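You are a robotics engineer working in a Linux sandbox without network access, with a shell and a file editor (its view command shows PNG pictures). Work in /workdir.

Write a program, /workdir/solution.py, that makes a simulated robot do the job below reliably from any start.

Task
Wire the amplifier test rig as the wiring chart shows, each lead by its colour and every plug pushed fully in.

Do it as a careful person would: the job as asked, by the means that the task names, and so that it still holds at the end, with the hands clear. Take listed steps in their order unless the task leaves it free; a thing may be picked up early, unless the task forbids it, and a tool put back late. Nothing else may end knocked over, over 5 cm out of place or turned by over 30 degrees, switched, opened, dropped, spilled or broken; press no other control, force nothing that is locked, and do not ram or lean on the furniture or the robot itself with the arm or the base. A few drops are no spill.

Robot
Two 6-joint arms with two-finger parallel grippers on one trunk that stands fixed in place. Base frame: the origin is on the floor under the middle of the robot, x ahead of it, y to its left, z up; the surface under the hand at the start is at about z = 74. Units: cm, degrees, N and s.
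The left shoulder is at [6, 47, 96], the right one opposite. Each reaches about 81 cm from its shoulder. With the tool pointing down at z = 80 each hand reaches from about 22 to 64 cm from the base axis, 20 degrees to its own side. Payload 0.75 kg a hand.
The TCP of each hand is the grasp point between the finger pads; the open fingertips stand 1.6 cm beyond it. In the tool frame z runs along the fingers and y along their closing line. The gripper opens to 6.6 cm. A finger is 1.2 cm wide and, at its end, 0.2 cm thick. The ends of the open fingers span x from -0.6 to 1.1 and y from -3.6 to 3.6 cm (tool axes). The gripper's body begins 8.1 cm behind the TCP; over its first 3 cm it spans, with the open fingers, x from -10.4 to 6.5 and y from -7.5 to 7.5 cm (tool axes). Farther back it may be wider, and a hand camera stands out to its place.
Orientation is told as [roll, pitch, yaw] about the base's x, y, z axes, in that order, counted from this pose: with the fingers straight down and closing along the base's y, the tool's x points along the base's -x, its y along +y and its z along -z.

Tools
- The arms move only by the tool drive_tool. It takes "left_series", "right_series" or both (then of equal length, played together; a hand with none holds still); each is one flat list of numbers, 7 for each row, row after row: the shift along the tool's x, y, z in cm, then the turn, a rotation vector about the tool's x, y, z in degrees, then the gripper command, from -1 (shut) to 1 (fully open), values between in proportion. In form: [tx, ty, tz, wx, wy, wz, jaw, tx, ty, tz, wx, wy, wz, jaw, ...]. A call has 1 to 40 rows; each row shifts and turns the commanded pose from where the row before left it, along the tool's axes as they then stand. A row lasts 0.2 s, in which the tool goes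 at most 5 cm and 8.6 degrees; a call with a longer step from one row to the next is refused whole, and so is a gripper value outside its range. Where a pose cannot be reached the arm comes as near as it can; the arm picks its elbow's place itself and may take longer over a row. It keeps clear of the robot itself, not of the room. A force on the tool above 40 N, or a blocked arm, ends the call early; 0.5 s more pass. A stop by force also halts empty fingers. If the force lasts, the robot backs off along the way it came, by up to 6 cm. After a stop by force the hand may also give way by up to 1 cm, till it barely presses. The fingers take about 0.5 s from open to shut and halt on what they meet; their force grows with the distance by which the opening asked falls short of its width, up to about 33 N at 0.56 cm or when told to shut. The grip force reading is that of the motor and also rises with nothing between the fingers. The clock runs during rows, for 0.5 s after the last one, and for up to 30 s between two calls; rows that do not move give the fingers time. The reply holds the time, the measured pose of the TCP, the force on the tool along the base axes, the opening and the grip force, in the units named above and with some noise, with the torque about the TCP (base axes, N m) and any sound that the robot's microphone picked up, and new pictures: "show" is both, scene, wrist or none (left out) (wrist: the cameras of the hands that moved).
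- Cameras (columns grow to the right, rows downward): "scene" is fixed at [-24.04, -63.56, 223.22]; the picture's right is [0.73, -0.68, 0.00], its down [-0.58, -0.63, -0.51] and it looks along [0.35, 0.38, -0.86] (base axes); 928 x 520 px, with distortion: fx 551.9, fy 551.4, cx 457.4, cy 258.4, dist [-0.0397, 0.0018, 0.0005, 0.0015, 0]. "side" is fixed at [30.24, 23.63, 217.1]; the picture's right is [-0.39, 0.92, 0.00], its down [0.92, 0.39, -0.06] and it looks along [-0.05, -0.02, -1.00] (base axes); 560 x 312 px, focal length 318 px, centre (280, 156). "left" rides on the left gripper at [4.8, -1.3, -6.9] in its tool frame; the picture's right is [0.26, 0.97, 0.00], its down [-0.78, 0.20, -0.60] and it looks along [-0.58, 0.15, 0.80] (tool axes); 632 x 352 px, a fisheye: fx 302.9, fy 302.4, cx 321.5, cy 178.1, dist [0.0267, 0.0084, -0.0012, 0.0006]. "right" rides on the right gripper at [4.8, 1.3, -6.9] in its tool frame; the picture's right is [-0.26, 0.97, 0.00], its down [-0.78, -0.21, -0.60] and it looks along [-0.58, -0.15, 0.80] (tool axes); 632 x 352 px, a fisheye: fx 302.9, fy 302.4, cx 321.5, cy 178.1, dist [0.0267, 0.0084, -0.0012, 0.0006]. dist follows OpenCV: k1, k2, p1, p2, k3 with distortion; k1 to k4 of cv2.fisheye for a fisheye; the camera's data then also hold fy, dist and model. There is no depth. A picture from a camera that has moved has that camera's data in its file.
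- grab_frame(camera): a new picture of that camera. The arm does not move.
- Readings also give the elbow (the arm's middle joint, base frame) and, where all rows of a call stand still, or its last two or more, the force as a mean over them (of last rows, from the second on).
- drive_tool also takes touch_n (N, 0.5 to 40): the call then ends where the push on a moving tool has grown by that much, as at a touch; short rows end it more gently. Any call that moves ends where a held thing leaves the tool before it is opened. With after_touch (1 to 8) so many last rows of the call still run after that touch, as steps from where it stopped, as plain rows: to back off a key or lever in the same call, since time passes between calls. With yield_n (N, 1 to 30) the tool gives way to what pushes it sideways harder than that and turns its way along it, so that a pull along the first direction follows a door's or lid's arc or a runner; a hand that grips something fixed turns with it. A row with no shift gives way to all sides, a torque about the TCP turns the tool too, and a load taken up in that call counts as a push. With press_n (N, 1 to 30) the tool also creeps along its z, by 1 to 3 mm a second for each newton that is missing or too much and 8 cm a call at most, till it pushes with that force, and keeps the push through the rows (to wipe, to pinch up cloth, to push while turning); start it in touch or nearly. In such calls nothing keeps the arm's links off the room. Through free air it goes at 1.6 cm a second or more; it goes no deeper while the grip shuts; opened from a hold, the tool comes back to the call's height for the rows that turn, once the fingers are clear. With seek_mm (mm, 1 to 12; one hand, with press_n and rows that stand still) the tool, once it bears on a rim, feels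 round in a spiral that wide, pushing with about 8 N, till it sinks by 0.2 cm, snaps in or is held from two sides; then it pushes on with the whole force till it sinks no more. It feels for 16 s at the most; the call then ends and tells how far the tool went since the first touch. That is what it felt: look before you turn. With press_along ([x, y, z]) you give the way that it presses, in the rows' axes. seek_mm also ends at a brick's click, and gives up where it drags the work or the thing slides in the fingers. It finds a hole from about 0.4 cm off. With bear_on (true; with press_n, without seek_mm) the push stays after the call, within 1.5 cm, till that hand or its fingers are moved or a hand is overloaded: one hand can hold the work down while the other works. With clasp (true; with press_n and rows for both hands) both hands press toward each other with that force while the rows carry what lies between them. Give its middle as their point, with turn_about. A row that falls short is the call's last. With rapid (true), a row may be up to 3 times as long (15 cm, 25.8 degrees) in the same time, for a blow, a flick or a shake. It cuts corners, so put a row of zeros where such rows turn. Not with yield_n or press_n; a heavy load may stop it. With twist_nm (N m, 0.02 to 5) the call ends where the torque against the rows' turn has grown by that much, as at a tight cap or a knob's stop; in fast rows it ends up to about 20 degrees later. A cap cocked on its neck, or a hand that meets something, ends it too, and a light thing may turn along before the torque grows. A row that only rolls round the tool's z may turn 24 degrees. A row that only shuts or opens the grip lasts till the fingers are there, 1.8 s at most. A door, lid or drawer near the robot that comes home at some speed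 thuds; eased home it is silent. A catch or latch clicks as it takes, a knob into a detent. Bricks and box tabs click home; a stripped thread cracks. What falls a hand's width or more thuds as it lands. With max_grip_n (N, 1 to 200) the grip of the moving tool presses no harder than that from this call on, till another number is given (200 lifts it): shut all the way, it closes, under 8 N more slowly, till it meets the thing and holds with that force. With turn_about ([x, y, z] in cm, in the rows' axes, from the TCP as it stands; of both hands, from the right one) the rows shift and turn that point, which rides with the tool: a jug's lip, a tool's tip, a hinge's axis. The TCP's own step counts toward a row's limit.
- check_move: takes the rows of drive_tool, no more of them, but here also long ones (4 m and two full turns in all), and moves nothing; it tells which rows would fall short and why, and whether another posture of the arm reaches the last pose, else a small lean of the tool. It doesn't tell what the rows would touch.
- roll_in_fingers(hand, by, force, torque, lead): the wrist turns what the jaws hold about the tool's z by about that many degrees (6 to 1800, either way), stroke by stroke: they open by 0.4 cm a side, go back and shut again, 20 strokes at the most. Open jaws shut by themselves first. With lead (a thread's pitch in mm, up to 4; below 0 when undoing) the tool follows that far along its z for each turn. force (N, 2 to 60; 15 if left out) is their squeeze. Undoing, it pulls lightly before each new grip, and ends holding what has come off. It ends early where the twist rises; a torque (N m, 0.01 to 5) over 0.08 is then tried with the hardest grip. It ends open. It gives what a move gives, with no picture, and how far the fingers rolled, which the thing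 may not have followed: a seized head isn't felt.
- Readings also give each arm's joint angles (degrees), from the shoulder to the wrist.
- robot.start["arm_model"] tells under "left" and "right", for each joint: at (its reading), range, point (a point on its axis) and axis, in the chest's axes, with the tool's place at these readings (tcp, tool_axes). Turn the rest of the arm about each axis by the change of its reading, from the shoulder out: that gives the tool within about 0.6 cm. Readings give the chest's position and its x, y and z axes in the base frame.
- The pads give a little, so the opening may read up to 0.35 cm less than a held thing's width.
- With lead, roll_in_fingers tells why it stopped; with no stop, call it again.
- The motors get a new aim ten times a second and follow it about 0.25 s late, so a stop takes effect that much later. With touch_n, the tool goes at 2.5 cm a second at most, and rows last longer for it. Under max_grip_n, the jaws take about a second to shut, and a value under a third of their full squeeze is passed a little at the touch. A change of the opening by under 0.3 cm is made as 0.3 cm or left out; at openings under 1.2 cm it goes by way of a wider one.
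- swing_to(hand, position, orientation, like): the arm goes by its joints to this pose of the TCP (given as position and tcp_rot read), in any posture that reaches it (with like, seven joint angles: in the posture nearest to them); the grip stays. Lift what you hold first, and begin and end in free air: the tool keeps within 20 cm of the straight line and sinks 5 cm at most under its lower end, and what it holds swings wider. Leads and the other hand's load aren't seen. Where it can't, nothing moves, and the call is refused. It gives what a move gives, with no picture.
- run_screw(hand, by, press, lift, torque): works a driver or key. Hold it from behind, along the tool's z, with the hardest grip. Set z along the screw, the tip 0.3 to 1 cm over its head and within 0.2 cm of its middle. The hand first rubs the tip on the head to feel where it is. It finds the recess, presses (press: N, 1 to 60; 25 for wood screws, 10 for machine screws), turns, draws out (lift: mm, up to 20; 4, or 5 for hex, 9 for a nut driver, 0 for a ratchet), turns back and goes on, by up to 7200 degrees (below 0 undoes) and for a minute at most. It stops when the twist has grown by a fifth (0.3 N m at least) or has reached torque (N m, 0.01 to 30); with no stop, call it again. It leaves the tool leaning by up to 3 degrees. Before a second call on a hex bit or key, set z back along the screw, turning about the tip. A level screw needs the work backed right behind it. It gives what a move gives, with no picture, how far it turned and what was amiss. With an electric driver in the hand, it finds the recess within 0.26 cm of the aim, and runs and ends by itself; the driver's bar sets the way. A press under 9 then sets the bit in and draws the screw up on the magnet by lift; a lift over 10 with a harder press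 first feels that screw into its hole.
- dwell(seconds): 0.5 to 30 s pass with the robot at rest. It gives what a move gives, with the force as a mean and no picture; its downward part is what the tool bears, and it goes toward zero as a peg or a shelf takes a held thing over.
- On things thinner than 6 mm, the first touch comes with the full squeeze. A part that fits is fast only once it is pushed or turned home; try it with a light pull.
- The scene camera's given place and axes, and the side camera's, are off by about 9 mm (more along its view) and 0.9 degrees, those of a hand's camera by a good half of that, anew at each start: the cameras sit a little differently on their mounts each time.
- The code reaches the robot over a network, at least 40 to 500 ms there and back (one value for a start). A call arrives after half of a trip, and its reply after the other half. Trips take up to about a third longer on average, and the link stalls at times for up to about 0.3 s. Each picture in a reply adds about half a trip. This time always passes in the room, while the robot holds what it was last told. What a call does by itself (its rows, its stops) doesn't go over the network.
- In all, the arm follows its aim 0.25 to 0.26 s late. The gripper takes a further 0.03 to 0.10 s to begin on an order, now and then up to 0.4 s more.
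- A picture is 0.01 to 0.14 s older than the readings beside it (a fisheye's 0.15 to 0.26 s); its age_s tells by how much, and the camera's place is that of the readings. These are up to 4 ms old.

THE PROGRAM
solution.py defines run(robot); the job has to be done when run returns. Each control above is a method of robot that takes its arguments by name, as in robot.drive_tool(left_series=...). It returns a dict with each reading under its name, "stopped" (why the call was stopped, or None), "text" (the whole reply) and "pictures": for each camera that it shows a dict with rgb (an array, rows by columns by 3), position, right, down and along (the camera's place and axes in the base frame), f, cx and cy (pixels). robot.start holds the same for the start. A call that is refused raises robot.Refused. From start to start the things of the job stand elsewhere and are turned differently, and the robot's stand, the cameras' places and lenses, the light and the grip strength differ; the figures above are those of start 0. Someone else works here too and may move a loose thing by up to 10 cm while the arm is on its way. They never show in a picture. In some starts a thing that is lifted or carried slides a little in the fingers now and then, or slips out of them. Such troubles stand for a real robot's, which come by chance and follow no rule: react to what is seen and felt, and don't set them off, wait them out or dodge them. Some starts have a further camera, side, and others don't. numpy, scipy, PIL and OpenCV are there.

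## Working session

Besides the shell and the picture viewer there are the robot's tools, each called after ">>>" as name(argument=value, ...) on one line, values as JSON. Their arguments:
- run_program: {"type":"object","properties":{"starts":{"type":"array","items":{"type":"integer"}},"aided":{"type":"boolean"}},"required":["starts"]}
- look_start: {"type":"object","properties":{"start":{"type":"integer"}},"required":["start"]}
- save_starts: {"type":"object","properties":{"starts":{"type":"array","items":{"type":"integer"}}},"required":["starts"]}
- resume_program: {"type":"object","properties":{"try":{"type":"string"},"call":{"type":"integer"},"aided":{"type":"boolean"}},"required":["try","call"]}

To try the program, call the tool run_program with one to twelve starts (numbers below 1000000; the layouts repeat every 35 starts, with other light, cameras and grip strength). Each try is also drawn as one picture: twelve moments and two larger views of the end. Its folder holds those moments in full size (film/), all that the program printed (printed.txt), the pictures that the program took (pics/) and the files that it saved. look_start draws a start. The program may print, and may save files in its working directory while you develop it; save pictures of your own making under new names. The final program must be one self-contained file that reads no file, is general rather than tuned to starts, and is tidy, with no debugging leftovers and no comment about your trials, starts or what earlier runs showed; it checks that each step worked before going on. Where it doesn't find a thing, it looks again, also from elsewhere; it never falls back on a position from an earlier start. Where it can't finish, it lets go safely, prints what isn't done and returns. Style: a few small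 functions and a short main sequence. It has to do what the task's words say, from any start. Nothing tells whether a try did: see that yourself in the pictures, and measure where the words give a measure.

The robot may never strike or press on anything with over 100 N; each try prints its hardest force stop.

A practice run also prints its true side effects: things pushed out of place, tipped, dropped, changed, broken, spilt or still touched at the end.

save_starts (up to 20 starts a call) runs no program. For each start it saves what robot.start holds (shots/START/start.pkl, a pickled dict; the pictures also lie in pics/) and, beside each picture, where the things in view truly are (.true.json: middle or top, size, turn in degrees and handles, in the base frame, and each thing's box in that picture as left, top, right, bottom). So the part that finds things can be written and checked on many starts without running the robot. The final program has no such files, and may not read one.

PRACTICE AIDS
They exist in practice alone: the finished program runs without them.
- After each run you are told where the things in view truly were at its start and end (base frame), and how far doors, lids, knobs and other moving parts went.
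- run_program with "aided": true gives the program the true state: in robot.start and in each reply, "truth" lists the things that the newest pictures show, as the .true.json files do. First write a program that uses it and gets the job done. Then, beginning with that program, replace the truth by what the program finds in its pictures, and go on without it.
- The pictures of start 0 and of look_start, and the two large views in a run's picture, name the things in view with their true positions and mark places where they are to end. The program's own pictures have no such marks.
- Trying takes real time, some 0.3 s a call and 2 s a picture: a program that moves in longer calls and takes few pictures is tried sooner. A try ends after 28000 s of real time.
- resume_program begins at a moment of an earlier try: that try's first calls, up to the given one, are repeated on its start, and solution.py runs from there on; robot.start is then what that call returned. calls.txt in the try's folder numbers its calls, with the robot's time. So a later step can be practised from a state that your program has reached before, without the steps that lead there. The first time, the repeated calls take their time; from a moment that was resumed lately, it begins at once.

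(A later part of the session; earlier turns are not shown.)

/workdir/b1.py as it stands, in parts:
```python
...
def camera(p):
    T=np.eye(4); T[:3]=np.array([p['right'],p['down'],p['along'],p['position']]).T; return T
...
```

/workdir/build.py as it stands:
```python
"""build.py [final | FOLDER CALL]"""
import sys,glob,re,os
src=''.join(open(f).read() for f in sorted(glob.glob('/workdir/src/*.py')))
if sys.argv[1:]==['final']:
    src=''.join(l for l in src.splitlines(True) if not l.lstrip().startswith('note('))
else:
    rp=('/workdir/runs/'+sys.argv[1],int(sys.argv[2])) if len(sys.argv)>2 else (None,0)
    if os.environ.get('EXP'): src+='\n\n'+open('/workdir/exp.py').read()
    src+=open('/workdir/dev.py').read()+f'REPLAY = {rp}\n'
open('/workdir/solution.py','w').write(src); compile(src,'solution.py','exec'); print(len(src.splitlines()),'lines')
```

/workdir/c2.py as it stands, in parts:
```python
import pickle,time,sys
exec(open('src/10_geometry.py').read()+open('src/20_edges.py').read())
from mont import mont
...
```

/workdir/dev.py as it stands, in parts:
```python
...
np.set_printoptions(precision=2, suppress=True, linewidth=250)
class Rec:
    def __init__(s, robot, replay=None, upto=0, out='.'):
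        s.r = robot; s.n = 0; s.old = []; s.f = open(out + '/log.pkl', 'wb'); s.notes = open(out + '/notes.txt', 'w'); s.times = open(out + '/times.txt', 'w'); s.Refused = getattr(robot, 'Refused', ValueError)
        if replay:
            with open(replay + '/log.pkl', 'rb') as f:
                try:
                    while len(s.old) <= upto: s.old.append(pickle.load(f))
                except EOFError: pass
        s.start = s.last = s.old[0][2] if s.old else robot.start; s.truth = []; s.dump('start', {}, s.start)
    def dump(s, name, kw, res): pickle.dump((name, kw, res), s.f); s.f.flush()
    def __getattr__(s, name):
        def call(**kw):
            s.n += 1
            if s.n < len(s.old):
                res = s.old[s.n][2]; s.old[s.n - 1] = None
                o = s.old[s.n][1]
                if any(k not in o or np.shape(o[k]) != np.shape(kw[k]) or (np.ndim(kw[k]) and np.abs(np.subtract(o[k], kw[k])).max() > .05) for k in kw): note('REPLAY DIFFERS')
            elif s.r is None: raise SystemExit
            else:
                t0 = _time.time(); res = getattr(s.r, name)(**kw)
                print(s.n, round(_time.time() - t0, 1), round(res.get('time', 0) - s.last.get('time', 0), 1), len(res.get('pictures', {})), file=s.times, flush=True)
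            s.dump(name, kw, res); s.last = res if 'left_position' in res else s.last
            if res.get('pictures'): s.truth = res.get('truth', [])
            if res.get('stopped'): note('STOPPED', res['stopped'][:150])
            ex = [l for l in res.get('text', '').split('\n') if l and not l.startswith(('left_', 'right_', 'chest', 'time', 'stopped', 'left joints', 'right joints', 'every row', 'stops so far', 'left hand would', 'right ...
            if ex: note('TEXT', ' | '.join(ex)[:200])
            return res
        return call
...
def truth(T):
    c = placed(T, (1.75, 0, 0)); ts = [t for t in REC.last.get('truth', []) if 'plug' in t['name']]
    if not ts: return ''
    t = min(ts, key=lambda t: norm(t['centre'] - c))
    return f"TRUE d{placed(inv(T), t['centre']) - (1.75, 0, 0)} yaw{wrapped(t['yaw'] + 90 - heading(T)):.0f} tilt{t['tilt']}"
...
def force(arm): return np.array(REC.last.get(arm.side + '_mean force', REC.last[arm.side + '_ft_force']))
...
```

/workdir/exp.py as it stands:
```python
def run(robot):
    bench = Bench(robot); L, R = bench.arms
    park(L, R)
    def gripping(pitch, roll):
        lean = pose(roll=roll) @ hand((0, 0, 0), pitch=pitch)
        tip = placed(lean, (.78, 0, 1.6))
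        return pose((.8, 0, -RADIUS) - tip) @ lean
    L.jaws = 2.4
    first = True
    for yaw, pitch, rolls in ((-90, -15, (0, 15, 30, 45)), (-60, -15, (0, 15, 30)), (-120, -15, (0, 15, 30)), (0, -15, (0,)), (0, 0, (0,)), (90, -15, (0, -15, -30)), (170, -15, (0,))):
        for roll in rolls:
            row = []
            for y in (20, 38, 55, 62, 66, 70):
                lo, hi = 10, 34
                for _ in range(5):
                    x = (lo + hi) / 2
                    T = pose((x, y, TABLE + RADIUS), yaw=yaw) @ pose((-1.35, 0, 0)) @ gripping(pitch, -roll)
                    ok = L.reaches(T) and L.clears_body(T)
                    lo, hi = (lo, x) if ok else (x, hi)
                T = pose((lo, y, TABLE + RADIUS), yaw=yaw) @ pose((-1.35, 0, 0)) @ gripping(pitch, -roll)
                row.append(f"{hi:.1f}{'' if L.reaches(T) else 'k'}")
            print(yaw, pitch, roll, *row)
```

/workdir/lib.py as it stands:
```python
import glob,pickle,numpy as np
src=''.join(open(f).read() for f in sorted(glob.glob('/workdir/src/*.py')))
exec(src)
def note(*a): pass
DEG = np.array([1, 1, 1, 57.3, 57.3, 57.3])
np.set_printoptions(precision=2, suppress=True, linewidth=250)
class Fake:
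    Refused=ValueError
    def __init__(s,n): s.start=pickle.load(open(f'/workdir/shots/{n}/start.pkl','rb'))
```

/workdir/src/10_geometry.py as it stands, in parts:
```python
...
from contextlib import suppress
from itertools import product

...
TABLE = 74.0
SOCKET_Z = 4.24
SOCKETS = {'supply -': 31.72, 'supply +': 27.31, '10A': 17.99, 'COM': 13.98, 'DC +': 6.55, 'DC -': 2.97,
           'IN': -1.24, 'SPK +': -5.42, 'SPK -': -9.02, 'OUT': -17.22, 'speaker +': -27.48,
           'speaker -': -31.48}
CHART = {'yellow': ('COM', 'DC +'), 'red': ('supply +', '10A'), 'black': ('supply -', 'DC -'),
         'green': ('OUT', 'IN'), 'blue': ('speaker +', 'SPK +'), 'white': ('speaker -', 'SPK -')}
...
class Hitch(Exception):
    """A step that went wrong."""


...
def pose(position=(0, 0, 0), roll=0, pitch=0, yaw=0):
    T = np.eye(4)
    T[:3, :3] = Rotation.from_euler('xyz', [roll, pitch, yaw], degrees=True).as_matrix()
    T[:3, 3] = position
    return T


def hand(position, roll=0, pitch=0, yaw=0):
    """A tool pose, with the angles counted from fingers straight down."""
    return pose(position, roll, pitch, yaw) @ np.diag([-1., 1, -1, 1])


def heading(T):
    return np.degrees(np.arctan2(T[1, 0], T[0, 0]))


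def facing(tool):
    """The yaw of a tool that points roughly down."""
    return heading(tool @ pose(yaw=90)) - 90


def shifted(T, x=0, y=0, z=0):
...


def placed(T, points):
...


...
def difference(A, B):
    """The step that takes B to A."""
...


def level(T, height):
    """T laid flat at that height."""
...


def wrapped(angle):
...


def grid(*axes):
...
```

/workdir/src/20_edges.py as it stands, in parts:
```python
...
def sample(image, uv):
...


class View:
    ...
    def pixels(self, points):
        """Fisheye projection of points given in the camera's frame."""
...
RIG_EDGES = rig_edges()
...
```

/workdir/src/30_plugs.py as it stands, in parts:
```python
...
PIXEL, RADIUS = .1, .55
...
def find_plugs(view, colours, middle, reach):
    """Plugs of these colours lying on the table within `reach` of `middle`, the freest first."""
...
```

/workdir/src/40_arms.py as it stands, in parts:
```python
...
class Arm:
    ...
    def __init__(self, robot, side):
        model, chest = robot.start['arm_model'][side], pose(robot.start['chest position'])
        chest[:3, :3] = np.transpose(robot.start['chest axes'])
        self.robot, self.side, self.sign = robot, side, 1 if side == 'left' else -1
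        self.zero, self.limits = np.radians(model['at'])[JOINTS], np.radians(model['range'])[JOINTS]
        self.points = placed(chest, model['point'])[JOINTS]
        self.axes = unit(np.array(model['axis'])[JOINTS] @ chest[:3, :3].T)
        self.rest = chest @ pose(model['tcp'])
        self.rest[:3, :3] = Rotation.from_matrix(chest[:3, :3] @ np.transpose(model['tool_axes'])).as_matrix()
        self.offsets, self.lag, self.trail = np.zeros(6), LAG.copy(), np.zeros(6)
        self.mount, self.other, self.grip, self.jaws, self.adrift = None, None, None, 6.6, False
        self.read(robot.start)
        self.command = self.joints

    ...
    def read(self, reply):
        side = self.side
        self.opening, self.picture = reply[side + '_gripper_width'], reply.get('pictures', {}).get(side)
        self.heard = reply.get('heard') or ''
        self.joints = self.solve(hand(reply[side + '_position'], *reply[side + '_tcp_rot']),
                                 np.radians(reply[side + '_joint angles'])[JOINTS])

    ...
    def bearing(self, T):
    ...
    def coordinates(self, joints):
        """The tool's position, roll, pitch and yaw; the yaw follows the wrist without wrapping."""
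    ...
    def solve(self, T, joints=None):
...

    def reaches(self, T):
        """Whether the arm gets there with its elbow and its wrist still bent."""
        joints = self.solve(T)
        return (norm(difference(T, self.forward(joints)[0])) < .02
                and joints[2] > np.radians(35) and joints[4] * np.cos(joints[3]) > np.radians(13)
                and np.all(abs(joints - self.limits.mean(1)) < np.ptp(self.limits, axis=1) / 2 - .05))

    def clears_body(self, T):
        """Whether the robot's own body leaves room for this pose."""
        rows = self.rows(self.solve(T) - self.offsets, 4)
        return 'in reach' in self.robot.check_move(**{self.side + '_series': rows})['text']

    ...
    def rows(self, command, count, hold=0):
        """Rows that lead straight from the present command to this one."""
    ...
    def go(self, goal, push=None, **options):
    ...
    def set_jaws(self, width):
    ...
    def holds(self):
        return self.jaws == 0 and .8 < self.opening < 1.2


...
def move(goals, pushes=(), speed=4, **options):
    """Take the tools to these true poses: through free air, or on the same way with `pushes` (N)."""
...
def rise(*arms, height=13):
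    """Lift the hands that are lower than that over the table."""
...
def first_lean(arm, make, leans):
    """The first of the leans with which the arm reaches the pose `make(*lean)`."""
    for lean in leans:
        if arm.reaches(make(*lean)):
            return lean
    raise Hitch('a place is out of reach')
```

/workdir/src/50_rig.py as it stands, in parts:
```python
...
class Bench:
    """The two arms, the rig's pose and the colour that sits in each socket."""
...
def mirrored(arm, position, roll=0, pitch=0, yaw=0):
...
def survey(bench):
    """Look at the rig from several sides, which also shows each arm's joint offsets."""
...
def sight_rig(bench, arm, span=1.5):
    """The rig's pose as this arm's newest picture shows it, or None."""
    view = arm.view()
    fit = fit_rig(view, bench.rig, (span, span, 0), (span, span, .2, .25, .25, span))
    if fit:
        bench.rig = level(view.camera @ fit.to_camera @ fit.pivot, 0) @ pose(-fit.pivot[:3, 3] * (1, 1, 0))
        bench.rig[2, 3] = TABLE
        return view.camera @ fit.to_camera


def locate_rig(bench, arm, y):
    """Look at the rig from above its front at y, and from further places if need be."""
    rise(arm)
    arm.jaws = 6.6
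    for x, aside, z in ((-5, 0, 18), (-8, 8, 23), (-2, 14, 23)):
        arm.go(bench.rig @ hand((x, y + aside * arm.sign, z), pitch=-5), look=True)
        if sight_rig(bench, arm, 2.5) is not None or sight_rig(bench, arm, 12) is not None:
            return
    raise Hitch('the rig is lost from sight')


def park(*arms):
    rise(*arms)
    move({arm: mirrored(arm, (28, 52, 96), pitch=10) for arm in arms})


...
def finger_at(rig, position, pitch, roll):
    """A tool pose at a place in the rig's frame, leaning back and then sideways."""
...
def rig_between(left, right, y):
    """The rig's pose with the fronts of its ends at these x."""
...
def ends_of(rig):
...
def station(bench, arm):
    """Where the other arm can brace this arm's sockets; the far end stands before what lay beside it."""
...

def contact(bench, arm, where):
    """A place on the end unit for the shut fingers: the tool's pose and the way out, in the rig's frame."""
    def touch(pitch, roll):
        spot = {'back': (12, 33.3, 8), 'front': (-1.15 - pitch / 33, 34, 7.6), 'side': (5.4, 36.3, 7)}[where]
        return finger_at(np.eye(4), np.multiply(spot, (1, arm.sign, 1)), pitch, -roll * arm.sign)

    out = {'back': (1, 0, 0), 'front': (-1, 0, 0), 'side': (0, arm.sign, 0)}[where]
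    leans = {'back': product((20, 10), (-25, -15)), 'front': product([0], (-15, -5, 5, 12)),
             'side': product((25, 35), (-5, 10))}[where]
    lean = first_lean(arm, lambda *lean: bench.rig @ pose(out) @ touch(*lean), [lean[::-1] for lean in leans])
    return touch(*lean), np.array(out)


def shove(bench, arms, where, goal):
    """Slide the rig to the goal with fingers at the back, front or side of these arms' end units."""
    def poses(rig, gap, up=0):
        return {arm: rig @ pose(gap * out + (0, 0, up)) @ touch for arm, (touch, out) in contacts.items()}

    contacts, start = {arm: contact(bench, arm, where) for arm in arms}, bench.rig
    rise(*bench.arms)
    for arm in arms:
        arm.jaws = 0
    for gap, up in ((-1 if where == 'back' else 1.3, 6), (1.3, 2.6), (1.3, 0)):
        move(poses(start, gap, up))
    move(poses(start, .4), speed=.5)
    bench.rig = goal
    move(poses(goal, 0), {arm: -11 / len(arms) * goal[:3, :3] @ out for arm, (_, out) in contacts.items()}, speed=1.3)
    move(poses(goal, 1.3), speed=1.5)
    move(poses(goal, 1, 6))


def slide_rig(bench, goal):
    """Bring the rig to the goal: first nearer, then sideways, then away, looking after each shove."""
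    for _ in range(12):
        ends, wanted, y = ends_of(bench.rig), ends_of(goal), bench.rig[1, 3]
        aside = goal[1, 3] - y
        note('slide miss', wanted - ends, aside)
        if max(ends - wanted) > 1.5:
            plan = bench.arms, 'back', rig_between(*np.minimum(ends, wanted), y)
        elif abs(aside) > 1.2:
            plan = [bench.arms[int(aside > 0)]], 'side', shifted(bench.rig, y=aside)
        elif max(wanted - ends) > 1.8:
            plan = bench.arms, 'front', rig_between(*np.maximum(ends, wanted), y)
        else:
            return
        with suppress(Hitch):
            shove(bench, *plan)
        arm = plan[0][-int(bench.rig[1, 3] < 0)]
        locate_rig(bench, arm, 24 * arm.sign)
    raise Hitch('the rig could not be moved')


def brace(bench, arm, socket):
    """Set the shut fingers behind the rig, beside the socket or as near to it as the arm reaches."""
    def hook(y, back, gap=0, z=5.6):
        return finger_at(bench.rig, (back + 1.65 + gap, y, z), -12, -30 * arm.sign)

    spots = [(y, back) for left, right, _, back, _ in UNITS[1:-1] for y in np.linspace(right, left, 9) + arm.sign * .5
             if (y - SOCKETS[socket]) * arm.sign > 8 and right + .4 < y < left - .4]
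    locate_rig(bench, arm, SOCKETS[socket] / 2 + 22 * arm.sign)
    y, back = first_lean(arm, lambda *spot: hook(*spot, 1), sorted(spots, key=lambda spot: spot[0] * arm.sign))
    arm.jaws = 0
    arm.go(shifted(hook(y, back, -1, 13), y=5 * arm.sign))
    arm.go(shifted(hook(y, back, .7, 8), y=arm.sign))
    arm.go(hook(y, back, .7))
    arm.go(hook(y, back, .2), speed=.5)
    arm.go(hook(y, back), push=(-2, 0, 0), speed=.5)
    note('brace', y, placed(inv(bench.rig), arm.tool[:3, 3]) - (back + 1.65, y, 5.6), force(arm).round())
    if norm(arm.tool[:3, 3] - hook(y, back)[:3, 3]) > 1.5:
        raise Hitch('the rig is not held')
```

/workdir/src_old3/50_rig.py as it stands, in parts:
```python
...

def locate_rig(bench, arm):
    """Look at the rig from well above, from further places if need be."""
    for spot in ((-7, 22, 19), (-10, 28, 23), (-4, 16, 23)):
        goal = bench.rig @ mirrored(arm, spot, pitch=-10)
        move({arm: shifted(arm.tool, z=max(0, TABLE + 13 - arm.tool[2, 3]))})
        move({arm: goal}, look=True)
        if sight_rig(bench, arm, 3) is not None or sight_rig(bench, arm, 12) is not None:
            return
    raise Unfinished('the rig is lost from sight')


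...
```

```bash
cd /workdir; python - <<'E'
s=open('src/40_arms.py').read()
s=s.replace('''    def reaches(self, T):
        """Whether the arm gets there with its elbow and its wrist still bent."""''','''    def reaches(self, T, elbow=35):
        """Whether the arm gets there with its elbow and its wrist still bent."""''')
s=s.replace("joints[2] > np.radians(35)","joints[2] > np.radians(elbow)")
s=s.replace("rows = self.rows(self.solve(T) - self.offsets, 4)","rows = self.rows(self.solve(shifted(T, x=-.4, z=-.6)) - self.offsets, 4)")
s=s.replace("return self.jaws == 0 and .8 < self.opening < 1.2","return self.jaws == 0 and .85 < self.opening < 1.15")
s=s.replace("self.mount, self.other, self.grip, self.jaws, self.adrift = None, None, None, 6.6, False","self.mount, self.other, self.grip, self.jaws, self.adrift, self.snapped = None, None, None, 6.6, False, False")
s=s.replace("        self.heard = reply.get('heard') or ''\n","        self.snapped |= 'snap' in (reply.get('heard') or '')\n")
s=s.replace('''    """The first of the leans with which the arm reaches the pose `make(*lean)`."""
    for lean in leans:
        if arm.reaches(make(*lean)):
            return lean
''','''    """The first of the leans with which the arm reaches the pose `make(*lean)`."""
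    for lean in leans:
        if arm.reaches(make(*lean)) and arm.clears_body(make(*lean)):
            return lean
''')
open('src/40_arms.py','w').write(s)

s=open('src/50_rig.py').read()
s=s.replace('''def contact(bench, arm, where):''','''def corner_covered(bench, arm):
    """Whether something lies against the board's back corner at this arm's end."""
    arm.jaws = 6.6
    arm.go(bench.rig @ mirrored(arm, (7, 39, 14), pitch=-10), look=True)
    view, patches = arm.view(), []
    for xs, ys in (((10, 12), (37.5, 38.3)), ((20, 28), (35, 40))):
        points = grid(np.linspace(*xs, 7), np.linspace(*ys, 7) * arm.sign, [1]).reshape(-1, 3)
        patches.append(np.median(sample(view.tones, view.pixels(placed(inv(view.camera) @ bench.rig, points))), 0))
    note('corner', arm.side, *patches)
    return patches[1][1] - patches[0][1] > .4


def free_corner(bench, arm):
    """Cloth that is caught at the board would go along with it: lift it out and lay it down beside."""
    def at(*position):
        return bench.rig @ mirrored(arm, position, pitch=-20)

    for _ in range(3):
        with suppress(Hitch):
            rise(arm)
            if not corner_covered(bench, arm):
                return
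            arm.go(at(12, 42.5, 10))
            arm.go(at(12, 42.5, 2.2), speed=2)
            arm.go(at(12, 42.5, 1.6), push=(0, 0, -3), speed=.5)
            arm.set_jaws(0)
            arm.go(at(13, 51, 12), speed=2)
            arm.go(at(13, 45.3, 3), speed=2)
        arm.set_jaws(3)


def contact(bench, arm, where):''')
old=s[s.index("def slide_rig"):s.index("def brace")]
new='''def slide_rig(bench, goal):
    """Bring the rig to the goal: first nearer, then sideways, then away, looking after each shove."""
    for _ in range(12):
        ends, wanted, y = ends_of(bench.rig), ends_of(goal), bench.rig[1, 3]
        aside, away = goal[1, 3] - y, wanted - ends
        note('slide miss', away, aside)
        if min(away) < -1.5:
            arms, where, ends = list(compress(bench.arms, away < -.5)), 'back', np.minimum(ends, wanted)
        elif abs(aside) > 1.2:
            arms, where, y = [bench.arms[int(aside > 0)]], 'side', goal[1, 3]
        elif max(away) > 1.8:
            arms, where, ends = list(compress(bench.arms, away > 1)), 'front', np.maximum(ends, wanted)
        else:
            return
        with suppress(Hitch):
            shove(bench, arms, where, rig_between(*ends, y))
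        locate_rig(bench, arms[-int(y < 0)])
    raise Hitch('the rig could not be moved')


'''
s=s.replace(old,new)
s=s.replace('''def locate_rig(bench, arm, y):
    """Look at the rig from above its front at y, and from further places if need be."""
    rise(arm)
    arm.jaws = 6.6
    for x, aside, z in ((-5, 0, 18), (-8, 8, 23), (-2, 14, 23)):
        arm.go(bench.rig @ hand((x, y + aside * arm.sign, z), pitch=-5), look=True)''','''def locate_rig(bench, arm):
    """Look at the rig from above its front, and from further places if need be."""
    rise(*bench.arms)
    arm.jaws = 6.6
    for spot in ((-3, 24, 18), (-4, 32, 24), (4, 16, 24), (2, 42, 24)):
        arm.go(bench.rig @ mirrored(arm, spot), look=True)''')
s=s.replace("    locate_rig(bench, arm, SOCKETS[socket] / 2 + 22 * arm.sign)\n","")
s=s.replace("    contacts, start = {arm: contact(bench, arm, where) for arm in arms}, bench.rig\n    rise(*bench.arms)\n","    park(*bench.arms)\n    contacts, start = {arm: contact(bench, arm, where) for arm in arms}, bench.rig\n")
s=s.replace("{arm: -11 / len(arms) * goal[:3, :3] @ out for arm","{arm: (-11 if where == 'side' else -5.5) * goal[:3, :3] @ out for arm")
s=s.replace("move({arm: mirrored(arm, (28, 52, 96), pitch=10) for arm in arms})","move({arm: mirrored(arm, (34, 45, 94), pitch=5) for arm in arms})")
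open('src/50_rig.py','w').write(s)
s=open('src/10_geometry.py').read()
s=s.replace("from itertools import product","from itertools import compress, product")
open('src/10_geometry.py','w').write(s)
E
cat > src/60_leads.py <<'E'
# ---------------------------------------------------------------- taking a plug

# Grips as (distance behind the body, pitch, roll). The rough ones only serve to move a plug to a better place.
ROUGH_GRIPS = [(back, pitch, roll) for back in (0, 5, 9) for roll in (0, 20, -20, 35, -35) for pitch in (-15, 0, 15)]
# The hand's outline with nearly shut fingers: depth along the tool, half width, and reach along -x and +x.
HAND_OUTLINE = np.array([(-11, 8, 11, 7), (-7.6, 8, 11, 7), (-7, 6.2, 6.4, 7), (-3.4, 5.5, 2.6, 7),
                         (-2.5, 3.5, 2.1, 2.1), (1.6, 1.8, .6, 1.2)])


def loose(bench, view, plugs):
    """Those of the plugs that lie beside the rig and are not a plugged one seen against the table."""
    eye, kept = view.camera[:3, 3], []
    for plug in plugs:
        middle = placed(plug.pose, (1.35, 0, 0))
        x, y, _ = placed(inv(bench.rig), middle)
        above = placed(inv(bench.rig), middle + (eye - middle) * (SOCKET_Z - RADIUS) / (eye[2] - middle[2]))
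        if not (x > -1 and abs(y) < 38) and all(np.hypot(above[0] + 2, above[1] - SOCKETS[socket]) > 2
                                                 for socket, colour in bench.plugged.items() if colour == plug.colour):
            kept.append(plug)
    return kept


def search(bench, arm, colour, near):
    """Loose plugs of this colour, seen from one place after another, beginning with `near`."""
    spots = [np.array((x, y * arm.sign)) for x, y in product((26, 37), range(5, 90, 16))]
    for spot in [near] + sorted(spots, key=lambda spot: norm(spot - near)):
        with suppress(Hitch):
            rise(arm)
            arm.jaws = 6.6
            arm.go(hand((*spot, 96), pitch=15), look=True)
            view = arm.view()
            plugs = loose(bench, view, find_plugs(view, [colour], spot + (5, 0), 22))
            yield from sorted(plugs, key=lambda plug: -plug.score - .15 * min(plug.pose[0, 3], 28))[:2]


def gripping(pitch, roll=0):
    """The tool's pose in a plug's frame, with the pads on its body and their ends on the table."""
    tip, tilt = placed(hand((0, 0, 0), pitch=pitch), (.78, 0, 1.6)), np.radians(abs(roll))
    beyond = (RADIUS - (RADIUS + .2) * np.sin(tilt)) / np.cos(tilt)
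    return pose(roll=roll) @ hand((.8 - tip[0], 0, -tip[2] - beyond), pitch=pitch)


def over(arm, plug, back, pitch, roll):
    """The tool's pose for gripping a lying plug, turned a little where the wrist's range ends."""
    turn = wrapped(heading(plug) - arm.bearing(plug))
    return plug @ pose((1.3 - back, 0, 0), yaw=np.clip(turn, -163, 163) - turn) @ pose((-1.3, 0, 0)) @ gripping(pitch, roll)


def choose_grip(bench, arm, plug, grips):
    """The first grip in which the hand reaches the plug and keeps clear of the rig and its plugs."""
    plugged = [(x, SOCKETS[socket], SOCKET_Z) for socket in bench.plugged for x in (-2, -3, -4)]
    obstacles = placed(bench.rig, [*RIG_EDGES[:, 0], *plugged])

    def is_clear(grip):
        x, y, z = placed(inv(over(arm, plug, *grip)), obstacles).T
        side, ahead, behind = (np.interp(z, HAND_OUTLINE[:, 0], size, right=0) for size in HAND_OUTLINE.T[1:])
        return not np.any((abs(y) < side) & (-ahead < x) & (x < behind))

    return first_lean(arm, lambda *grip: over(arm, plug, *grip), filter(is_clear, grips))


def look_closely(bench, arm, plug, grips):
    """Follow the plug with the hand right above it until it lies still there; gives its pose and a grip."""
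    where, arm.jaws = plug.pose, 4.2
    grip = choose_grip(bench, arm, where, grips)
    arm.go(shifted(over(arm, where, *grip) @ pose((0, 0, -5)), z=6))
    for _ in range(4):
        arm.go(over(arm, where, *grip) @ pose((0, 0, -5)), look=True)
        view = arm.view()
        found = loose(bench, view, find_plugs(view, [plug.colour], placed(where, (1.35, 0, 0)), 6))
        if not found:
            break
        last, where = where, min((p.pose for p in found), key=lambda T: norm(difference(T, where)))
        note('close', plug.colour, grip, where[:3, 3], heading(where), 'moved', difference(where, last) * DEG, truth(where))
        if norm(difference(where, last) * (1, 1, 1, 0, 0, 5)) < 1.5:
            return where, grip
        grip = choose_grip(bench, arm, where, grips)
    raise Hitch(f'the {plug.colour} plug is not where it was seen')


def take(arm, plug, back, pitch, roll):
    """Grip the plug, or its cable at `back` behind it, and lift it; sets the tool's pose in the plug's frame."""
    goal, arm.jaws = over(arm, plug, back, pitch, roll), 2.4
    for up in (2.2, 1.3, .7):
        arm.go(shifted(goal, z=up), speed=2 if up > 2 else .5)
    arm.jaws = 1.7
    arm.go(goal, push=(0, 0, -3), speed=.5)
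    arm.set_jaws(0)
    tool = arm.tool
    table = min(placed(tool, [(.78, .72, 1.6), (.78, -.72, 1.6)])[:, 2].min(), TABLE + .1)
    middle = tool[:3, 3] + tool[:3, 2] * (table + RADIUS - tool[2, 3]) / tool[2, 2]
    held = pose(middle, yaw=facing(tool))
    held = held @ pose((placed(inv(held), plug[:3, 3])[0] - back, 0, 0), roll=roll)
    note('take', arm.opening, 'table', table, 'held-plug', difference(held, plug) * DEG, truth(held))
    if not (arm.holds() or back and arm.opening > .1):
        arm.set_jaws(2.4)
        raise Hitch('the plug was missed')
    arm.grip = inv(held) @ tool
    arm.go(shifted(tool, z=3), speed=1.5)
    note('lifted', arm.opening, truth(arm.tool @ inv(arm.grip)))


def let_go(arm):
    """Ease off, open a little and draw the fingers back along themselves."""
    with suppress(Hitch):
        arm.go(arm.tool, push=(0, 0, 0))
    tool, arm.grip = arm.tool, None
    arm.set_jaws(1.9)
    arm.go(tool @ pose((0, 0, -3.5)), speed=1.5)


def resting_place(bench, arm, colour):
    """Where a plug of this lead lies well in reach, outside its first socket."""
    return bench.rig @ pose((-7.5, SOCKETS[CHART[colour][0]] + 20 * arm.sign, RADIUS), yaw=-90 * arm.sign)


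def put_down(bench, arm, colour):
    """Lay the held plug on the table, to be taken anew."""
    with suppress(Hitch):
        if placed(inv(bench.rig), arm.tool[:3, 3])[2] > 4:
            arm.go(shifted(arm.tool, x=min(0, -5 - placed(inv(bench.rig), arm.tool[:3, 3])[0])), speed=1.5)
        rise(arm, height=11)
        for up in (9, 1.5, .2):
            arm.go(shifted(resting_place(bench, arm, colour), z=up) @ arm.grip, speed=3)
    let_go(arm)


# ---------------------------------------------------------------- plugging it in

# Places of a plug's rear shoulder: pin on the socket's rim, caught in its mouth, and fully in.
RIM, HALF_IN, HOME = -4.6, -3.45, -2.75


def holding_at(arm, rig, socket, x, y=0, z=0):
    """The tool's pose with the held plug before the socket; the hand rolls toward a far-off shoulder."""
    def rolled(roll, *shift):
        return rig @ pose(np.add(shift, (0, SOCKETS[socket], SOCKET_Z)), roll=-roll * arm.sign) @ arm.grip

    return rolled(next((roll for roll in (0, 10, 20) if arm.reaches(rolled(roll, HOME, 0, 0), elbow=65)), 30), x, y, z)


def carry(bench, arm, socket):
    """Bring the held plug along the front of the rig to where its socket is in view."""
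    y, turn = placed(inv(bench.rig), arm.tool[:3, 3])[1], arm.coordinates(arm.joints)[5]
    goals = [shifted(arm.tool, z=6), bench.rig @ hand((-5, y - 4 * arm.sign, 11.5), yaw=turn / 2),
             bench.rig @ hand((-5, SOCKETS[socket] + 4 * arm.sign, 11.5), pitch=-5),
             holding_at(arm, bench.rig, socket, -8, z=5)]
    for goal in goals:
        arm.go(goal, speed=3, look=goal is goals[-1])
        if not arm.holds():
            raise Hitch('the plug slipped out')


def depth(bench, arm):
    """Where the held plug's shoulder is in the rig's frame, by the newest picture."""
    return (inv(sight_rig(bench, arm)) @ arm.tool @ inv(arm.grip))[0, 3]


def set_in(bench, arm, socket):
    """Slide the held plug's pin into the socket's mouth; on the rim, try a little aside."""
    arm.snapped = False
    for y, z in ((0, 0), (0, .4), (0, -.4), (.4, 0), (-.4, 0)):
        rig = sight_rig(bench, arm)
        for x, speed in ((-7.2, 2), (-6.1, .4), (-5.4, .4), (RIM - .3, .4)):
            arm.go(holding_at(arm, rig, socket, x, y, z), speed=speed)
        note('before', placed(inv(rig), (arm.tool @ inv(arm.grip))[:3, 3]) - (0, SOCKETS[socket], SOCKET_Z), truth(arm.tool @ inv(arm.grip)))
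        arm.go(holding_at(arm, rig, socket, HALF_IN, y, z), push=9 * rig[:3, 0], speed=.4, look=True)
        if not arm.holds():
            break
        note('depth', socket, y, z, depth(bench, arm), arm.snapped)
        if arm.snapped or depth(bench, arm) > HALF_IN - .45:
            return
    raise Hitch('the plug does not go in')


def press_home(arm, way):
    """Press ever harder until the plug snaps in."""
    home = shifted(arm.tool, *way * (HOME - HALF_IN))
    with suppress(Hitch):
        for push in (12, 19, 26, 33):
            if not arm.snapped:
                arm.go(home, push=push * way, speed=1)
                note('press', push, arm.snapped, (arm.tool[:3, 3] - home[:3, 3]) @ way, 'F', force(arm).round(), force(arm.other).round())
    return arm.snapped


def grip_behind(arm, plug):
    """Move the grip from the body to the tail of a half-set plug, so that the fingers bear on its shoulder."""
    with suppress(Hitch):
        arm.go(arm.tool, push=(0, 0, 0))
    arm.set_jaws(1.9)
    arm.go(plug @ pose((-2.1, 0, 0)) @ arm.grip, speed=.5)
    arm.set_jaws(0)


def plug_in(bench, arm, socket):
    """Take the held plug to its socket, press it home and let go."""
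    carry(bench, arm, socket)
    set_in(bench, arm, socket)
    plug, way = arm.tool @ inv(arm.grip), bench.rig[:3, 0]
    if not press_home(arm, way):
        grip_behind(arm, plug)
        if not press_home(arm, way):
            raise Hitch('the plug does not snap in')
    let_go(arm)


def inspect(bench, arm, socket):
    arm.jaws = 6.6
    arm.go(finger_at(bench.rig, (-2, SOCKETS[socket] + 3 * arm.sign, 12), -5, -15 * arm.sign), look=True)
    sight_rig(bench, arm)
    note('after', socket, bench.rig[:3, 3], heading(bench.rig), truth(bench.rig @ pose((HOME, SOCKETS[socket], SOCKET_Z))))


def fetch(bench, arm, colour, socket, near):
    """Find and take a plug of this colour; tells whether it is held fit to be plugged in."""
    pitches = (-15, -10) if abs(SOCKETS[socket]) > 23 else (-15, -8, -2)
    grips = [(0, pitch, roll) for roll in (0, 10, -10, 20, -20) for pitch in pitches]
    for plug in search(bench, arm, colour, near):
        note('=====', colour, socket, plug.pose[:3, 3], heading(plug.pose), truth(plug.pose))
        with suppress(Hitch):
            where, grip = look_closely(bench, arm, plug, grips + ROUGH_GRIPS)
            take(arm, where, *grip)
            return grip in grips
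    raise Hitch(f'no loose {colour} plug was found')


def connect(bench, arm, colour, socket):
    """Put one plug of this lead into the socket, trying anew after each hitch."""
    first = socket == CHART[colour][0]
    near = bench.home[:2, 3] * (0, 1) + (30, 60 * arm.sign) if first else resting_place(bench, arm, colour)[:2, 3]
    for _ in range(6):
        try:
            rise(*bench.arms)
            arm.go(hand((*near, 96), pitch=15))
            brace(bench, arm.other, socket)
            if fetch(bench, arm, colour, socket, near):
                plug_in(bench, arm, socket)
                bench.plugged[socket] = colour
                return inspect(bench, arm, socket)
        except Hitch as hitch:
            note('HITCH', hitch)
            trouble = hitch
        with suppress(Hitch):
            if arm.grip is not None:
                near = resting_place(bench, arm, colour)[:2, 3]
                put_down(bench, arm, colour) if arm.opening > .1 else let_go(arm)
            locate_rig(bench, arm)
    raise Hitch(f'{socket} is not wired')


E
cat > src/90_main.py <<'E'
def run(robot):
    bench = Bench(robot)
    try:
        survey(bench)
        for arm in bench.arms:
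            free_corner(bench, arm)
        for arm in sorted(bench.arms, key=lambda arm: arm.sign * bench.home[1, 3]):
            for colour, sockets in CHART.items():
                if SOCKETS[sockets[0]] * arm.sign > 0:
                    slide_rig(bench, station(bench, arm))
                    for socket in sockets:
                        connect(bench, arm, colour, socket)
        slide_rig(bench, bench.home)
    except Hitch as hitch:
        print('Not done:', hitch)
    park(*bench.arms)
E
python - <<'E'
s=open('/workdir/src/50_rig.py').read()
s=s.replace('''    """The rig's pose as this arm's newest picture shows it, or None."""''','''    """The rig's pose as this arm's newest picture shows it."""''')
s=s.replace('''    if fit:
        bench.rig = level(view.camera @ fit.to_camera @ fit.pivot, 0) @ pose(-fit.pivot[:3, 3] * (1, 1, 0))
        bench.rig[2, 3] = TABLE
        return view.camera @ fit.to_camera
''','''    if not fit:
        raise Hitch('the rig is not in sight')
    bench.rig = level(view.camera @ fit.to_camera @ fit.pivot, TABLE) @ pose(-fit.pivot[:3, 3] * (1, 1, 0))
    return view.camera @ fit.to_camera
''')
s=s.replace('''        if sight_rig(bench, arm, 2.5) is not None or sight_rig(bench, arm, 12) is not None:
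            return
''','''        for span in (2.5, 12):
            with suppress(Hitch):
                return sight_rig(bench, arm, span)
''')
open('/workdir/src/50_rig.py','w').write(s)
E
python - <<'E'
exec(open('/workdir/lib.py').read())
b=Bench(Fake(7)); L,R=b.arms
for x0 in (41,47,53):
  b.home=pose((x0,0,TABLE))
  for arm in b.arms:
    b.rig=station(b,arm); out=[]
    for c,ss in CHART.items():
        if SOCKETS[ss[0]]*arm.sign>0:
            for s in ss:
                for pitch in (-15,-2):
                    arm.grip=gripping(pitch); T=holding_at(arm,b.rig,s,HOME); q=np.degrees(arm.solve(T)); q2=np.degrees(arm.solve(holding_at(arm,b.rig,s,-8)))
                    out.append(f"{s}:{arm.coordinates(arm.solve(T))[3]:.0f}/{q[2]:.0f}/{q2[4]:.0f}")
    print(x0,arm.side,*out)
E
python build.py
```

```text
41 left COM:-0/79/50 COM:-0/70/58 DC +:-10/67/46 DC +:-20/69/40 supply +:-0/111/34 supply +:-0/102/43 10A:-0/90/45 10A:-0/81/53 supply -:0/118/30 supply -:-0/110/39 DC -:-21/66/36 DC -:-30/69/31
41 right OUT:0/88/46 OUT:0/79/54 IN:31/72/22 IN:30/63/33 speaker +:0/111/34 speaker +:0/103/43 SPK +:21/75/32 SPK +:20/66/41 speaker -:-0/118/30 speaker -:0/110/39 SPK -:10/75/42 SPK -:10/66/51
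47 left COM:-0/74/52 COM:-10/75/47 DC +:-21/73/33 DC +:-30/74/29 supply +:-0/107/36 supply +:-0/98/45 10A:-0/86/47 10A:-0/76/55 supply -:0/115/31 supply -:-0/106/41 DC -:-31/72/22 DC -:-30/62/33
47 right OUT:0/84/48 OUT:0/74/56 IN:31/66/25 IN:30/56/36 speaker +:0/107/35 speaker +:0/99/45 SPK +:21/69/35 SPK +:30/71/31 speaker -:-0/115/31 speaker -:0/106/41 SPK -:10/70/45 SPK -:20/72/39
53 left COM:-0/69/56 COM:-10/72/48 DC +:-21/68/36 DC +:-30/71/30 supply +:-0/105/38 supply +:-0/97/46 10A:-0/82/50 10A:-0/73/57 supply -:-0/114/33 supply -:-0/106/42 DC -:-31/67/25 DC -:-30/58/35
53 right OUT:0/80/51 OUT:0/71/58 IN:31/60/28 IN:30/50/38 speaker +:0/105/38 speaker +:0/97/46 SPK +:31/75/21 SPK +:30/67/31 speaker -:0/113/34 speaker -:0/105/42 SPK -:21/76/32 SPK -:20/68/40
1135 lines
```

```bash
cd /workdir; python - <<'E'
s=open('src/60_leads.py').read()
s=s.replace("    where, arm.jaws = plug.pose, 4.2\n","    rise(arm, height=10)\n    where, arm.jaws = plug.pose, 4.2\n")
open('src/60_leads.py','w').write(s)
s=open('src/10_geometry.py').read()
s=s.replace('''    """A step that went wrong."""
''','''    """A step that went wrong."""
''')
open('src/10_geometry.py','w').write(s)
d=open('dev.py').read()
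if 'LIMIT' not in d:
    d=d.replace("            elif s.r is None: raise SystemExit\n","            elif s.r is None or s.last.get('time', 0) > LIMIT[0] or HITCHES[0] > LIMIT[1]: raise SystemExit\n")
    d=d.replace("class Rec:","""HITCHES = [0]
def _hitch(self, text):
    Exception.__init__(self, text); HITCHES[0] += REC.n >= len(REC.old)
    note('HITCH', text, '@', '>'.join(f.name for f in traceback.extract_stack()[-6:-1] if f.name not in ('run', '<module>')))
Hitch.__init__ = _hitch
class Rec:""")
    open('dev.py','w').write(d)
    b=open('build.py').read()
    b=b.replace("f'REPLAY = {rp}\\n'","f'REPLAY = {rp}\\nLIMIT = {os.environ.get(\"LIMIT\",\"(9999, 40)\")}\\n'")
    open('build.py','w').write(b)
s=open('src/60_leads.py').read()
s=s.replace("        except Hitch as hitch:\n            note('HITCH', hitch)\n            trouble = hitch\n","        except Hitch:\n            pass\n")
open('src/60_leads.py','w').write(s)
E
cat > sm.py <<'E'
import sys,re,glob
run=sys.argv[1]; pat=sys.argv[3] if len(sys.argv)>3 else 'HITCH|=====|corner|slide|depth|press|take|after|brace|STOPPED'
for n in (eval(sys.argv[2]) if len(sys.argv)>2 and sys.argv[2] else sorted(int(d.split('start')[1]) for d in glob.glob(f'runs/{run}_start*'))):
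    print('## start',n)
    for l in open(f'runs/{run}_start{n}/notes.txt'):
        if re.search(pat,l): print(re.sub(r'\s+',' ',l.replace('the force on the tool passed its limit at','F').replace('TRUE','T'))[:int(sys.argv[4]) if len(sys.argv)>4 else 130])
E
LIMIT="(330, 5)" python build.py; tail -3 solution.py
```

```text
1141 lines
    print('calls', REC.n, 'sim', REC.last.get('time'), 'real', round(_time.time() - t0))
REPLAY = (None, 0)
LIMIT = (330, 5)
```

>>> run_program(starts=[0,7,33,34], aided=true)

```text
start 0: the program ran to its end; ended at 276 s after 148 calls; force stops 4, the hardest at 40 N; side effects: rig was pushed out of place; rig green lead b is still touched; picture: runs/032_start0/film.png
truly, at the start (base frame, cm): patch lead middle [36.1, 70.9, 74.2]; banana plug middle [36.5, 59.5, 74.6], turned -168.0 degrees; banana plug middle [40.2, 60.3, 74.6], turned -168.0 degrees; patch lead middle [23.2, 85.1, 74.2]; banana plug middle [26.0, 74.1, 74.6], turned -156.0 degrees; banana plug middle [29.4, 75.7, 74.6], turned -156.0 degrees; patch lead middle [32.1, 69.8, 74.4]; banana plug middle [29.0, 58.7, 74.6], turned 178.0 degrees; banana plug middle [32.8, 58.6, 74.6], turned 178.0 degrees; patch lead middle [34.0, -70.1, 74.2]; jack plug middle [35.7, -60.9, 74.6], turned 8.0 degrees; jack plug middle [39.5, -60.4, 74.6], turned 8.0 degrees; patch lead middle [25.6, -58.8, 74.2]; banana plug middle [24.3, -47.5, 74.6], turned -3.0 degrees; banana plug middle [28.1, -47.7, 74.6], turned -3.0 degrees; patch lead middle [43.2, -60.8, 74.2]
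truly, at the end (base frame, cm): patch lead middle [36.1, 70.9, 74.2]; banana plug middle [36.5, 59.5, 74.6], turned -168.0 degrees; banana plug middle [40.2, 60.3, 74.6], turned -168.0 degrees; patch lead middle [23.2, 85.1, 74.2]; banana plug middle [26.0, 74.1, 74.6], turned -156.0 degrees; banana plug middle [29.4, 75.7, 74.6], turned -156.0 degrees; patch lead middle [32.1, 69.8, 74.4]; banana plug middle [29.0, 58.7, 74.6], turned 178.0 degrees; banana plug middle [32.8, 58.6, 74.6], turned 178.0 degrees; patch lead middle [25.4, 3.6, 76.1]; jack plug middle [34.0, -3.4, 78.3], turned -88.0 degrees; jack plug middle [32.8, 12.6, 78.2], turned -89.0 degrees; patch lead middle [25.6, -58.8, 74.2]; banana plug middle [24.3, -47.5, 74.6], turned -3.0 degrees; banana plug middle [28.1, -47.7, 74.6], turned -3.0 degrees; patch lead middle [43.2, -60.8, 74.2]
calls 149 sim 275.8 real 1019

start 7: the program ran to its end; ended at 180 s after 106 calls; force stops 1, the hardest at 40 N; side effects: rig was pushed out of place; picture: runs/032_start7/film.png
truly, at the start (base frame, cm): patch lead middle [27.5, 55.3, 74.2]; banana plug middle [24.8, 44.2, 74.6], turned 180.0 degrees; banana plug middle [28.6, 44.2, 74.6], turned 180.0 degrees; patch lead middle [17.3, 69.9, 74.1]; banana plug middle [20.4, 59.0, 74.6], turned -154.0 degrees; banana plug middle [23.9, 60.6, 74.6], turned -154.0 degrees; patch lead middle [46.0, 62.7, 74.2]; banana plug middle [38.1, 54.5, 74.6], turned 145.0 degrees; banana plug middle [41.2, 52.3, 74.6], turned 145.0 degrees; patch lead middle [22.6, -79.5, 74.2]; jack plug middle [21.4, -68.3, 74.6], turned -4.0 degrees; jack plug middle [25.2, -68.5, 74.6], turned -4.0 degrees; patch lead middle [30.8, -78.3, 74.2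]; banana plug middle [29.4, -67.0, 74.6], turned -3.0 degrees; banana plug middle [33.2, -67.1, 74.6], turned -3.0 degrees; patch lead middle [38.5, -81.3, 74.2]
truly, at the end (base frame, cm): patch lead middle [27.5, 55.3, 74.2]; banana plug middle [24.8, 44.2, 74.6], turned 180.0 degrees; banana plug middle [28.6, 44.2, 74.6], turned 180.0 degrees; patch lead middle [24.1, 14.5, 75.3]; banana plug middle [16.4, 31.9, 74.6], turned 16.0 degrees; banana plug middle [33.5, 0.5, 78.3], turned -99.0 degrees; patch lead middle [46.0, 62.7, 74.2]; banana plug middle [38.1, 54.5, 74.6], turned 145.0 degrees; banana plug middle [41.2, 52.3, 74.6], turned 145.0 degrees; patch lead middle [22.6, -79.5, 74.2]; jack plug middle [21.4, -68.3, 74.6], turned -4.0 degrees; jack plug middle [25.2, -68.5, 74.6], turned -4.0 degrees; patch lead middle [30.8, -78.3, 74.2]; banana plug middle [29.4, -67.0, 74.6], turned -3.0 degrees; banana plug middle [33.2, -67.1, 74.6], turned -3.0 degrees; patch lead middle [38.5, -81.3, 74.2]
calls 107 sim 180.2 real 803

start 33: the program ran to its end; ended at 268 s after 300 calls; force stops 1, the hardest at 40 N; side effects: rig was pushed out of place; rig is still touched; picture: runs/032_start33/film.png
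truly, at the start (base frame, cm): patch lead middle [34.2, 90.7, 74.2]; banana plug middle [32.7, 79.4, 74.6], turned -178.0 degrees; banana plug middle [36.5, 79.5, 74.6], turned -178.0 degrees; patch lead middle [40.3, 76.8, 74.2]; banana plug middle [34.2, 67.2, 74.6], turned 157.0 degrees; banana plug middle [37.7, 65.7, 74.6], turned 157.0 degrees; patch lead middle [51.5, 87.6, 74.2]; banana plug middle [46.1, 77.5, 74.6], turned 161.0 degrees; banana plug middle [49.7, 76.3, 74.6], turned 161.0 degrees; patch lead middle [30.2, -57.1, 74.2]; jack plug middle [28.4, -46.0, 74.6], turned 0.0 degrees; jack plug middle [32.2, -46.0, 74.6], turned 0.0 degrees; patch lead middle [40.9, -61.7, 74.4]; banana plug middle [34.1, -52.8, 74.6], turned 24.0 degrees; banana plug middle [37.4, -50.8, 74.6], turned 22.0 degrees; patch lead middle [43.3, -61.5, 74.4]
truly, at the end (base frame, cm): patch lead middle [34.2, 90.7, 74.2]; banana plug middle [32.7, 79.4, 74.6], turned -178.0 degrees; banana plug middle [36.5, 79.5, 74.6], turned -178.0 degrees; patch lead middle [40.3, 76.8, 74.2]; banana plug middle [34.2, 67.2, 74.6], turned 157.0 degrees; banana plug middle [37.7, 65.7, 74.6], turned 157.0 degrees; patch lead middle [51.5, 87.6, 74.2]; banana plug middle [46.1, 77.5, 74.6], turned 161.0 degrees; banana plug middle [49.7, 76.3, 74.6], turned 161.0 degrees; patch lead middle [20.4, -6.7, 72.6]; jack plug middle [32.7, -3.4, 78.3], turned -90.0 degrees; jack plug middle [23.1, -15.4, 74.6], turned -82.0 degrees; patch lead middle [40.9, -61.7, 74.4]; banana plug middle [34.1, -52.8, 74.6], turned 24.0 degrees; banana plug middle [37.4, -50.8, 74.6], turned 22.0 degrees; patch lead middle [43.3, -61.5, 74.4]
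calls 301 sim 261.0 real 1033

start 34: the program ran to its end; ended at 121 s after 63 calls; force stops 3, the hardest at 40 N; side effects: none; picture: runs/032_start34/film.png
truly, at the start (base frame, cm): patch lead middle [37.9, 65.3, 74.4]; banana plug middle [32.3, 55.6, 74.6], turned 158.0 degrees; banana plug middle [35.8, 54.2, 74.6], turned 158.0 degrees; patch lead middle [24.0, 82.4, 74.2]; banana plug middle [21.8, 71.2, 74.6], turned 179.0 degrees; banana plug middle [25.6, 71.2, 74.6], turned 179.0 degrees; patch lead middle [32.4, 78.4, 74.2]; banana plug middle [33.5, 67.1, 74.6], turned -165.0 degrees; banana plug middle [37.2, 68.1, 74.6], turned -165.0 degrees; patch lead middle [16.8, -73.7, 74.2]; jack plug middle [15.1, -62.5, 74.6], turned -10.0 degrees; jack plug middle [18.8, -63.1, 74.6], turned -10.0 degrees; patch lead middle [26.9, -66.8, 74.2]; banana plug middle [22.8, -56.1, 74.6], turned 11.0 degrees; banana plug middle [26.6, -55.4, 74.6], turned 11.0 degrees; patch lead middle [37.2, -70.5, 74.2]
truly, at the end (base frame, cm): patch lead middle [37.9, 65.3, 74.4]; banana plug middle [32.3, 55.6, 74.6], turned 158.0 degrees; banana plug middle [35.8, 54.2, 74.6], turned 158.0 degrees; patch lead middle [24.0, 82.4, 74.2]; banana plug middle [21.8, 71.2, 74.6], turned 179.0 degrees; banana plug middle [25.6, 71.2, 74.6], turned 179.0 degrees; patch lead middle [32.4, 78.4, 74.2]; banana plug middle [33.5, 67.1, 74.6], turned -165.0 degrees; banana plug middle [37.2, 68.1, 74.6], turned -165.0 degrees; patch lead middle [16.8, -73.7, 74.2]; patch lead middle [26.9, -66.8, 74.2]; banana plug middle [22.8, -56.1, 74.6], turned 11.0 degrees; banana plug middle [26.6, -55.4, 74.6], turned 11.0 degrees; patch lead middle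 [37.2, -70.5, 74.2]; banana plug middle [30.7, -61.2, 74.6], turned 25.0 degrees; banana plug middle [34.2, -59.6, 74.6], turned 25.0 degrees
calls 64 sim 120.8 real 681
```

```bash
cd /workdir; python sm.py 032 "[0,34]"
```

```text
## start 0
8 t33 corner left [ 4.53 -0.29 -0.16] [ 5.32 0.18 -0.01] 
17 t51 corner left [ 4.92 0.17 -0.01] [ 5.28 0.18 -0.01] 
18 t54 corner right [ 5.08 0.16 -0.02] [ 5.41 0.15 -0.02] 
18 t54 slide miss [-17.24 -14.7 ] 7.46 
29 t72 slide miss [-0.15 1.37] 7.23 
36 t83 STOPPED stopped in row 5 (right hand): F 40 N (the readings are from after the stop); the commanded pose is now the me 
36 t83 HITCH the arm was stopped @ slide_rig>shove>move>drive 
40 t88 HITCH the rig is not in sight @ slide_rig>locate_rig>sight_rig 
40 t88 slide miss [-0.17 1.06] 6.25 
47 t101 STOPPED stopped in row 8 (right hand): F 40 N (the readings are from after the stop); the commanded pose is now the me 
47 t101 HITCH the arm was stopped @ slide_rig>shove>move>drive 
51 t106 HITCH the rig is not in sight @ slide_rig>locate_rig>sight_rig 
51 t106 slide miss [-0.05 0. ] 3.66 
58 t119 STOPPED stopped in row 6 (right hand): F 40 N (the readings are from after the stop); the commanded pose is now the me 
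58 t119 HITCH the arm was stopped @ slide_rig>shove>move>drive 
62 t124 slide miss [-0.05 -0.33] 2.11 
72 t140 slide miss [ 0.02 -0.45] 1.15 
79 t152 brace -8.20 [ 0.25 0.51 -0.55] [21. -9. -8.] 
80 t153 ===== green OUT [ 35.44 -62.42 74.55] 96.71 T d[-0.28 -0.43 0.05] yaw1 tilt90 
88 t167 take 1.02 table 73.99 held-plug [ 0.29 0.04 -0.01 0. 0. -0. ] T d[-0.51 -0.43 0.06] yaw0 tilt90 
98 t187 depth OUT 0 0 -3.35 False 
99 t189 press 12 False -0.41 F [-24. -18. 6.] [15. -6. -9.] 
100 t190 press 19 True -0.01 F [-20. -3. 5.] [ 16. -6. -10.] 
104 t197 after OUT [34.58 13.41 74. ] 1.25 T d[0.35 0.22 0.06] yaw2 tilt89 
112 t208 brace 11.71 [-0.06 0.14 -0.14] [20. -4. -9.] 
113 t210 ===== green IN [ 23.99 -21.68 74.55] -34.99 T d[0.15 0.45 0.05] yaw1 tilt90 
122 t221 take 1.02 table 73.92 held-plug [-0.08 -0.11 -0.08 0. 0. 0.13] T d[0.14 0.51 0.13] yaw-0 tilt90 
132 t241 depth IN 0 0 -4.20 False 
137 t253 depth IN 0 0.40 -4.29 False 
142 t264 depth IN 0 -0.40 -4.23 False 
147 t274 depth IN 0.40 0 -3.53 False 
148 t276 STOPPED stopped in row 3 (right hand): F 40 N (the readings are from after the stop); the commanded pose is now the me 
148 t276 HITCH the arm was stopped @ plug_in>press_home>go>move>drive 
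## start 34
9 t34 corner left [ 4.57 -0.4 -0.19] [ 5.32 0.07 -0.03] 
18 t52 corner left [ 4.78 0.1 -0.04] [ 5.3 0.07 -0.03] 
19 t54 corner right [ 4.79 0.1 -0.03] [ 5.13 0.08 -0.03] 
19 t54 slide miss [-16.98 -7.02] 12.31 
30 t71 slide miss [-0.97 0.13] 12.31 
37 t81 STOPPED stopped in row 6 (right hand): F 40 N (the readings are from after the stop); the commanded pose is now the me 
37 t81 HITCH the arm was stopped @ slide_rig>shove>move>drive 
41 t86 HITCH the rig is not in sight @ slide_rig>locate_rig>sight_rig 
41 t86 slide miss [-0.98 -0.23] 11.15 
48 t98 STOPPED stopped in row 7 (right hand): F 40 N (the readings are from after the stop); the commanded pose is now the me 
48 t98 HITCH the arm was stopped @ slide_rig>shove>move>drive 
52 t104 HITCH the rig is not in sight @ slide_rig>locate_rig>sight_rig 
52 t104 slide miss [-0.73 -0.61] 9.37 
59 t116 STOPPED stopped in row 7 (right hand): F 40 N (the readings are from after the stop); the commanded pose is now the me 
59 t116 HITCH the arm was stopped @ slide_rig>shove>move>drive 
63 t121 HITCH the rig is not in sight @ slide_rig>locate_rig>sight_rig 
63 t121 slide miss [-0.51 -1.29] 7.65 
```

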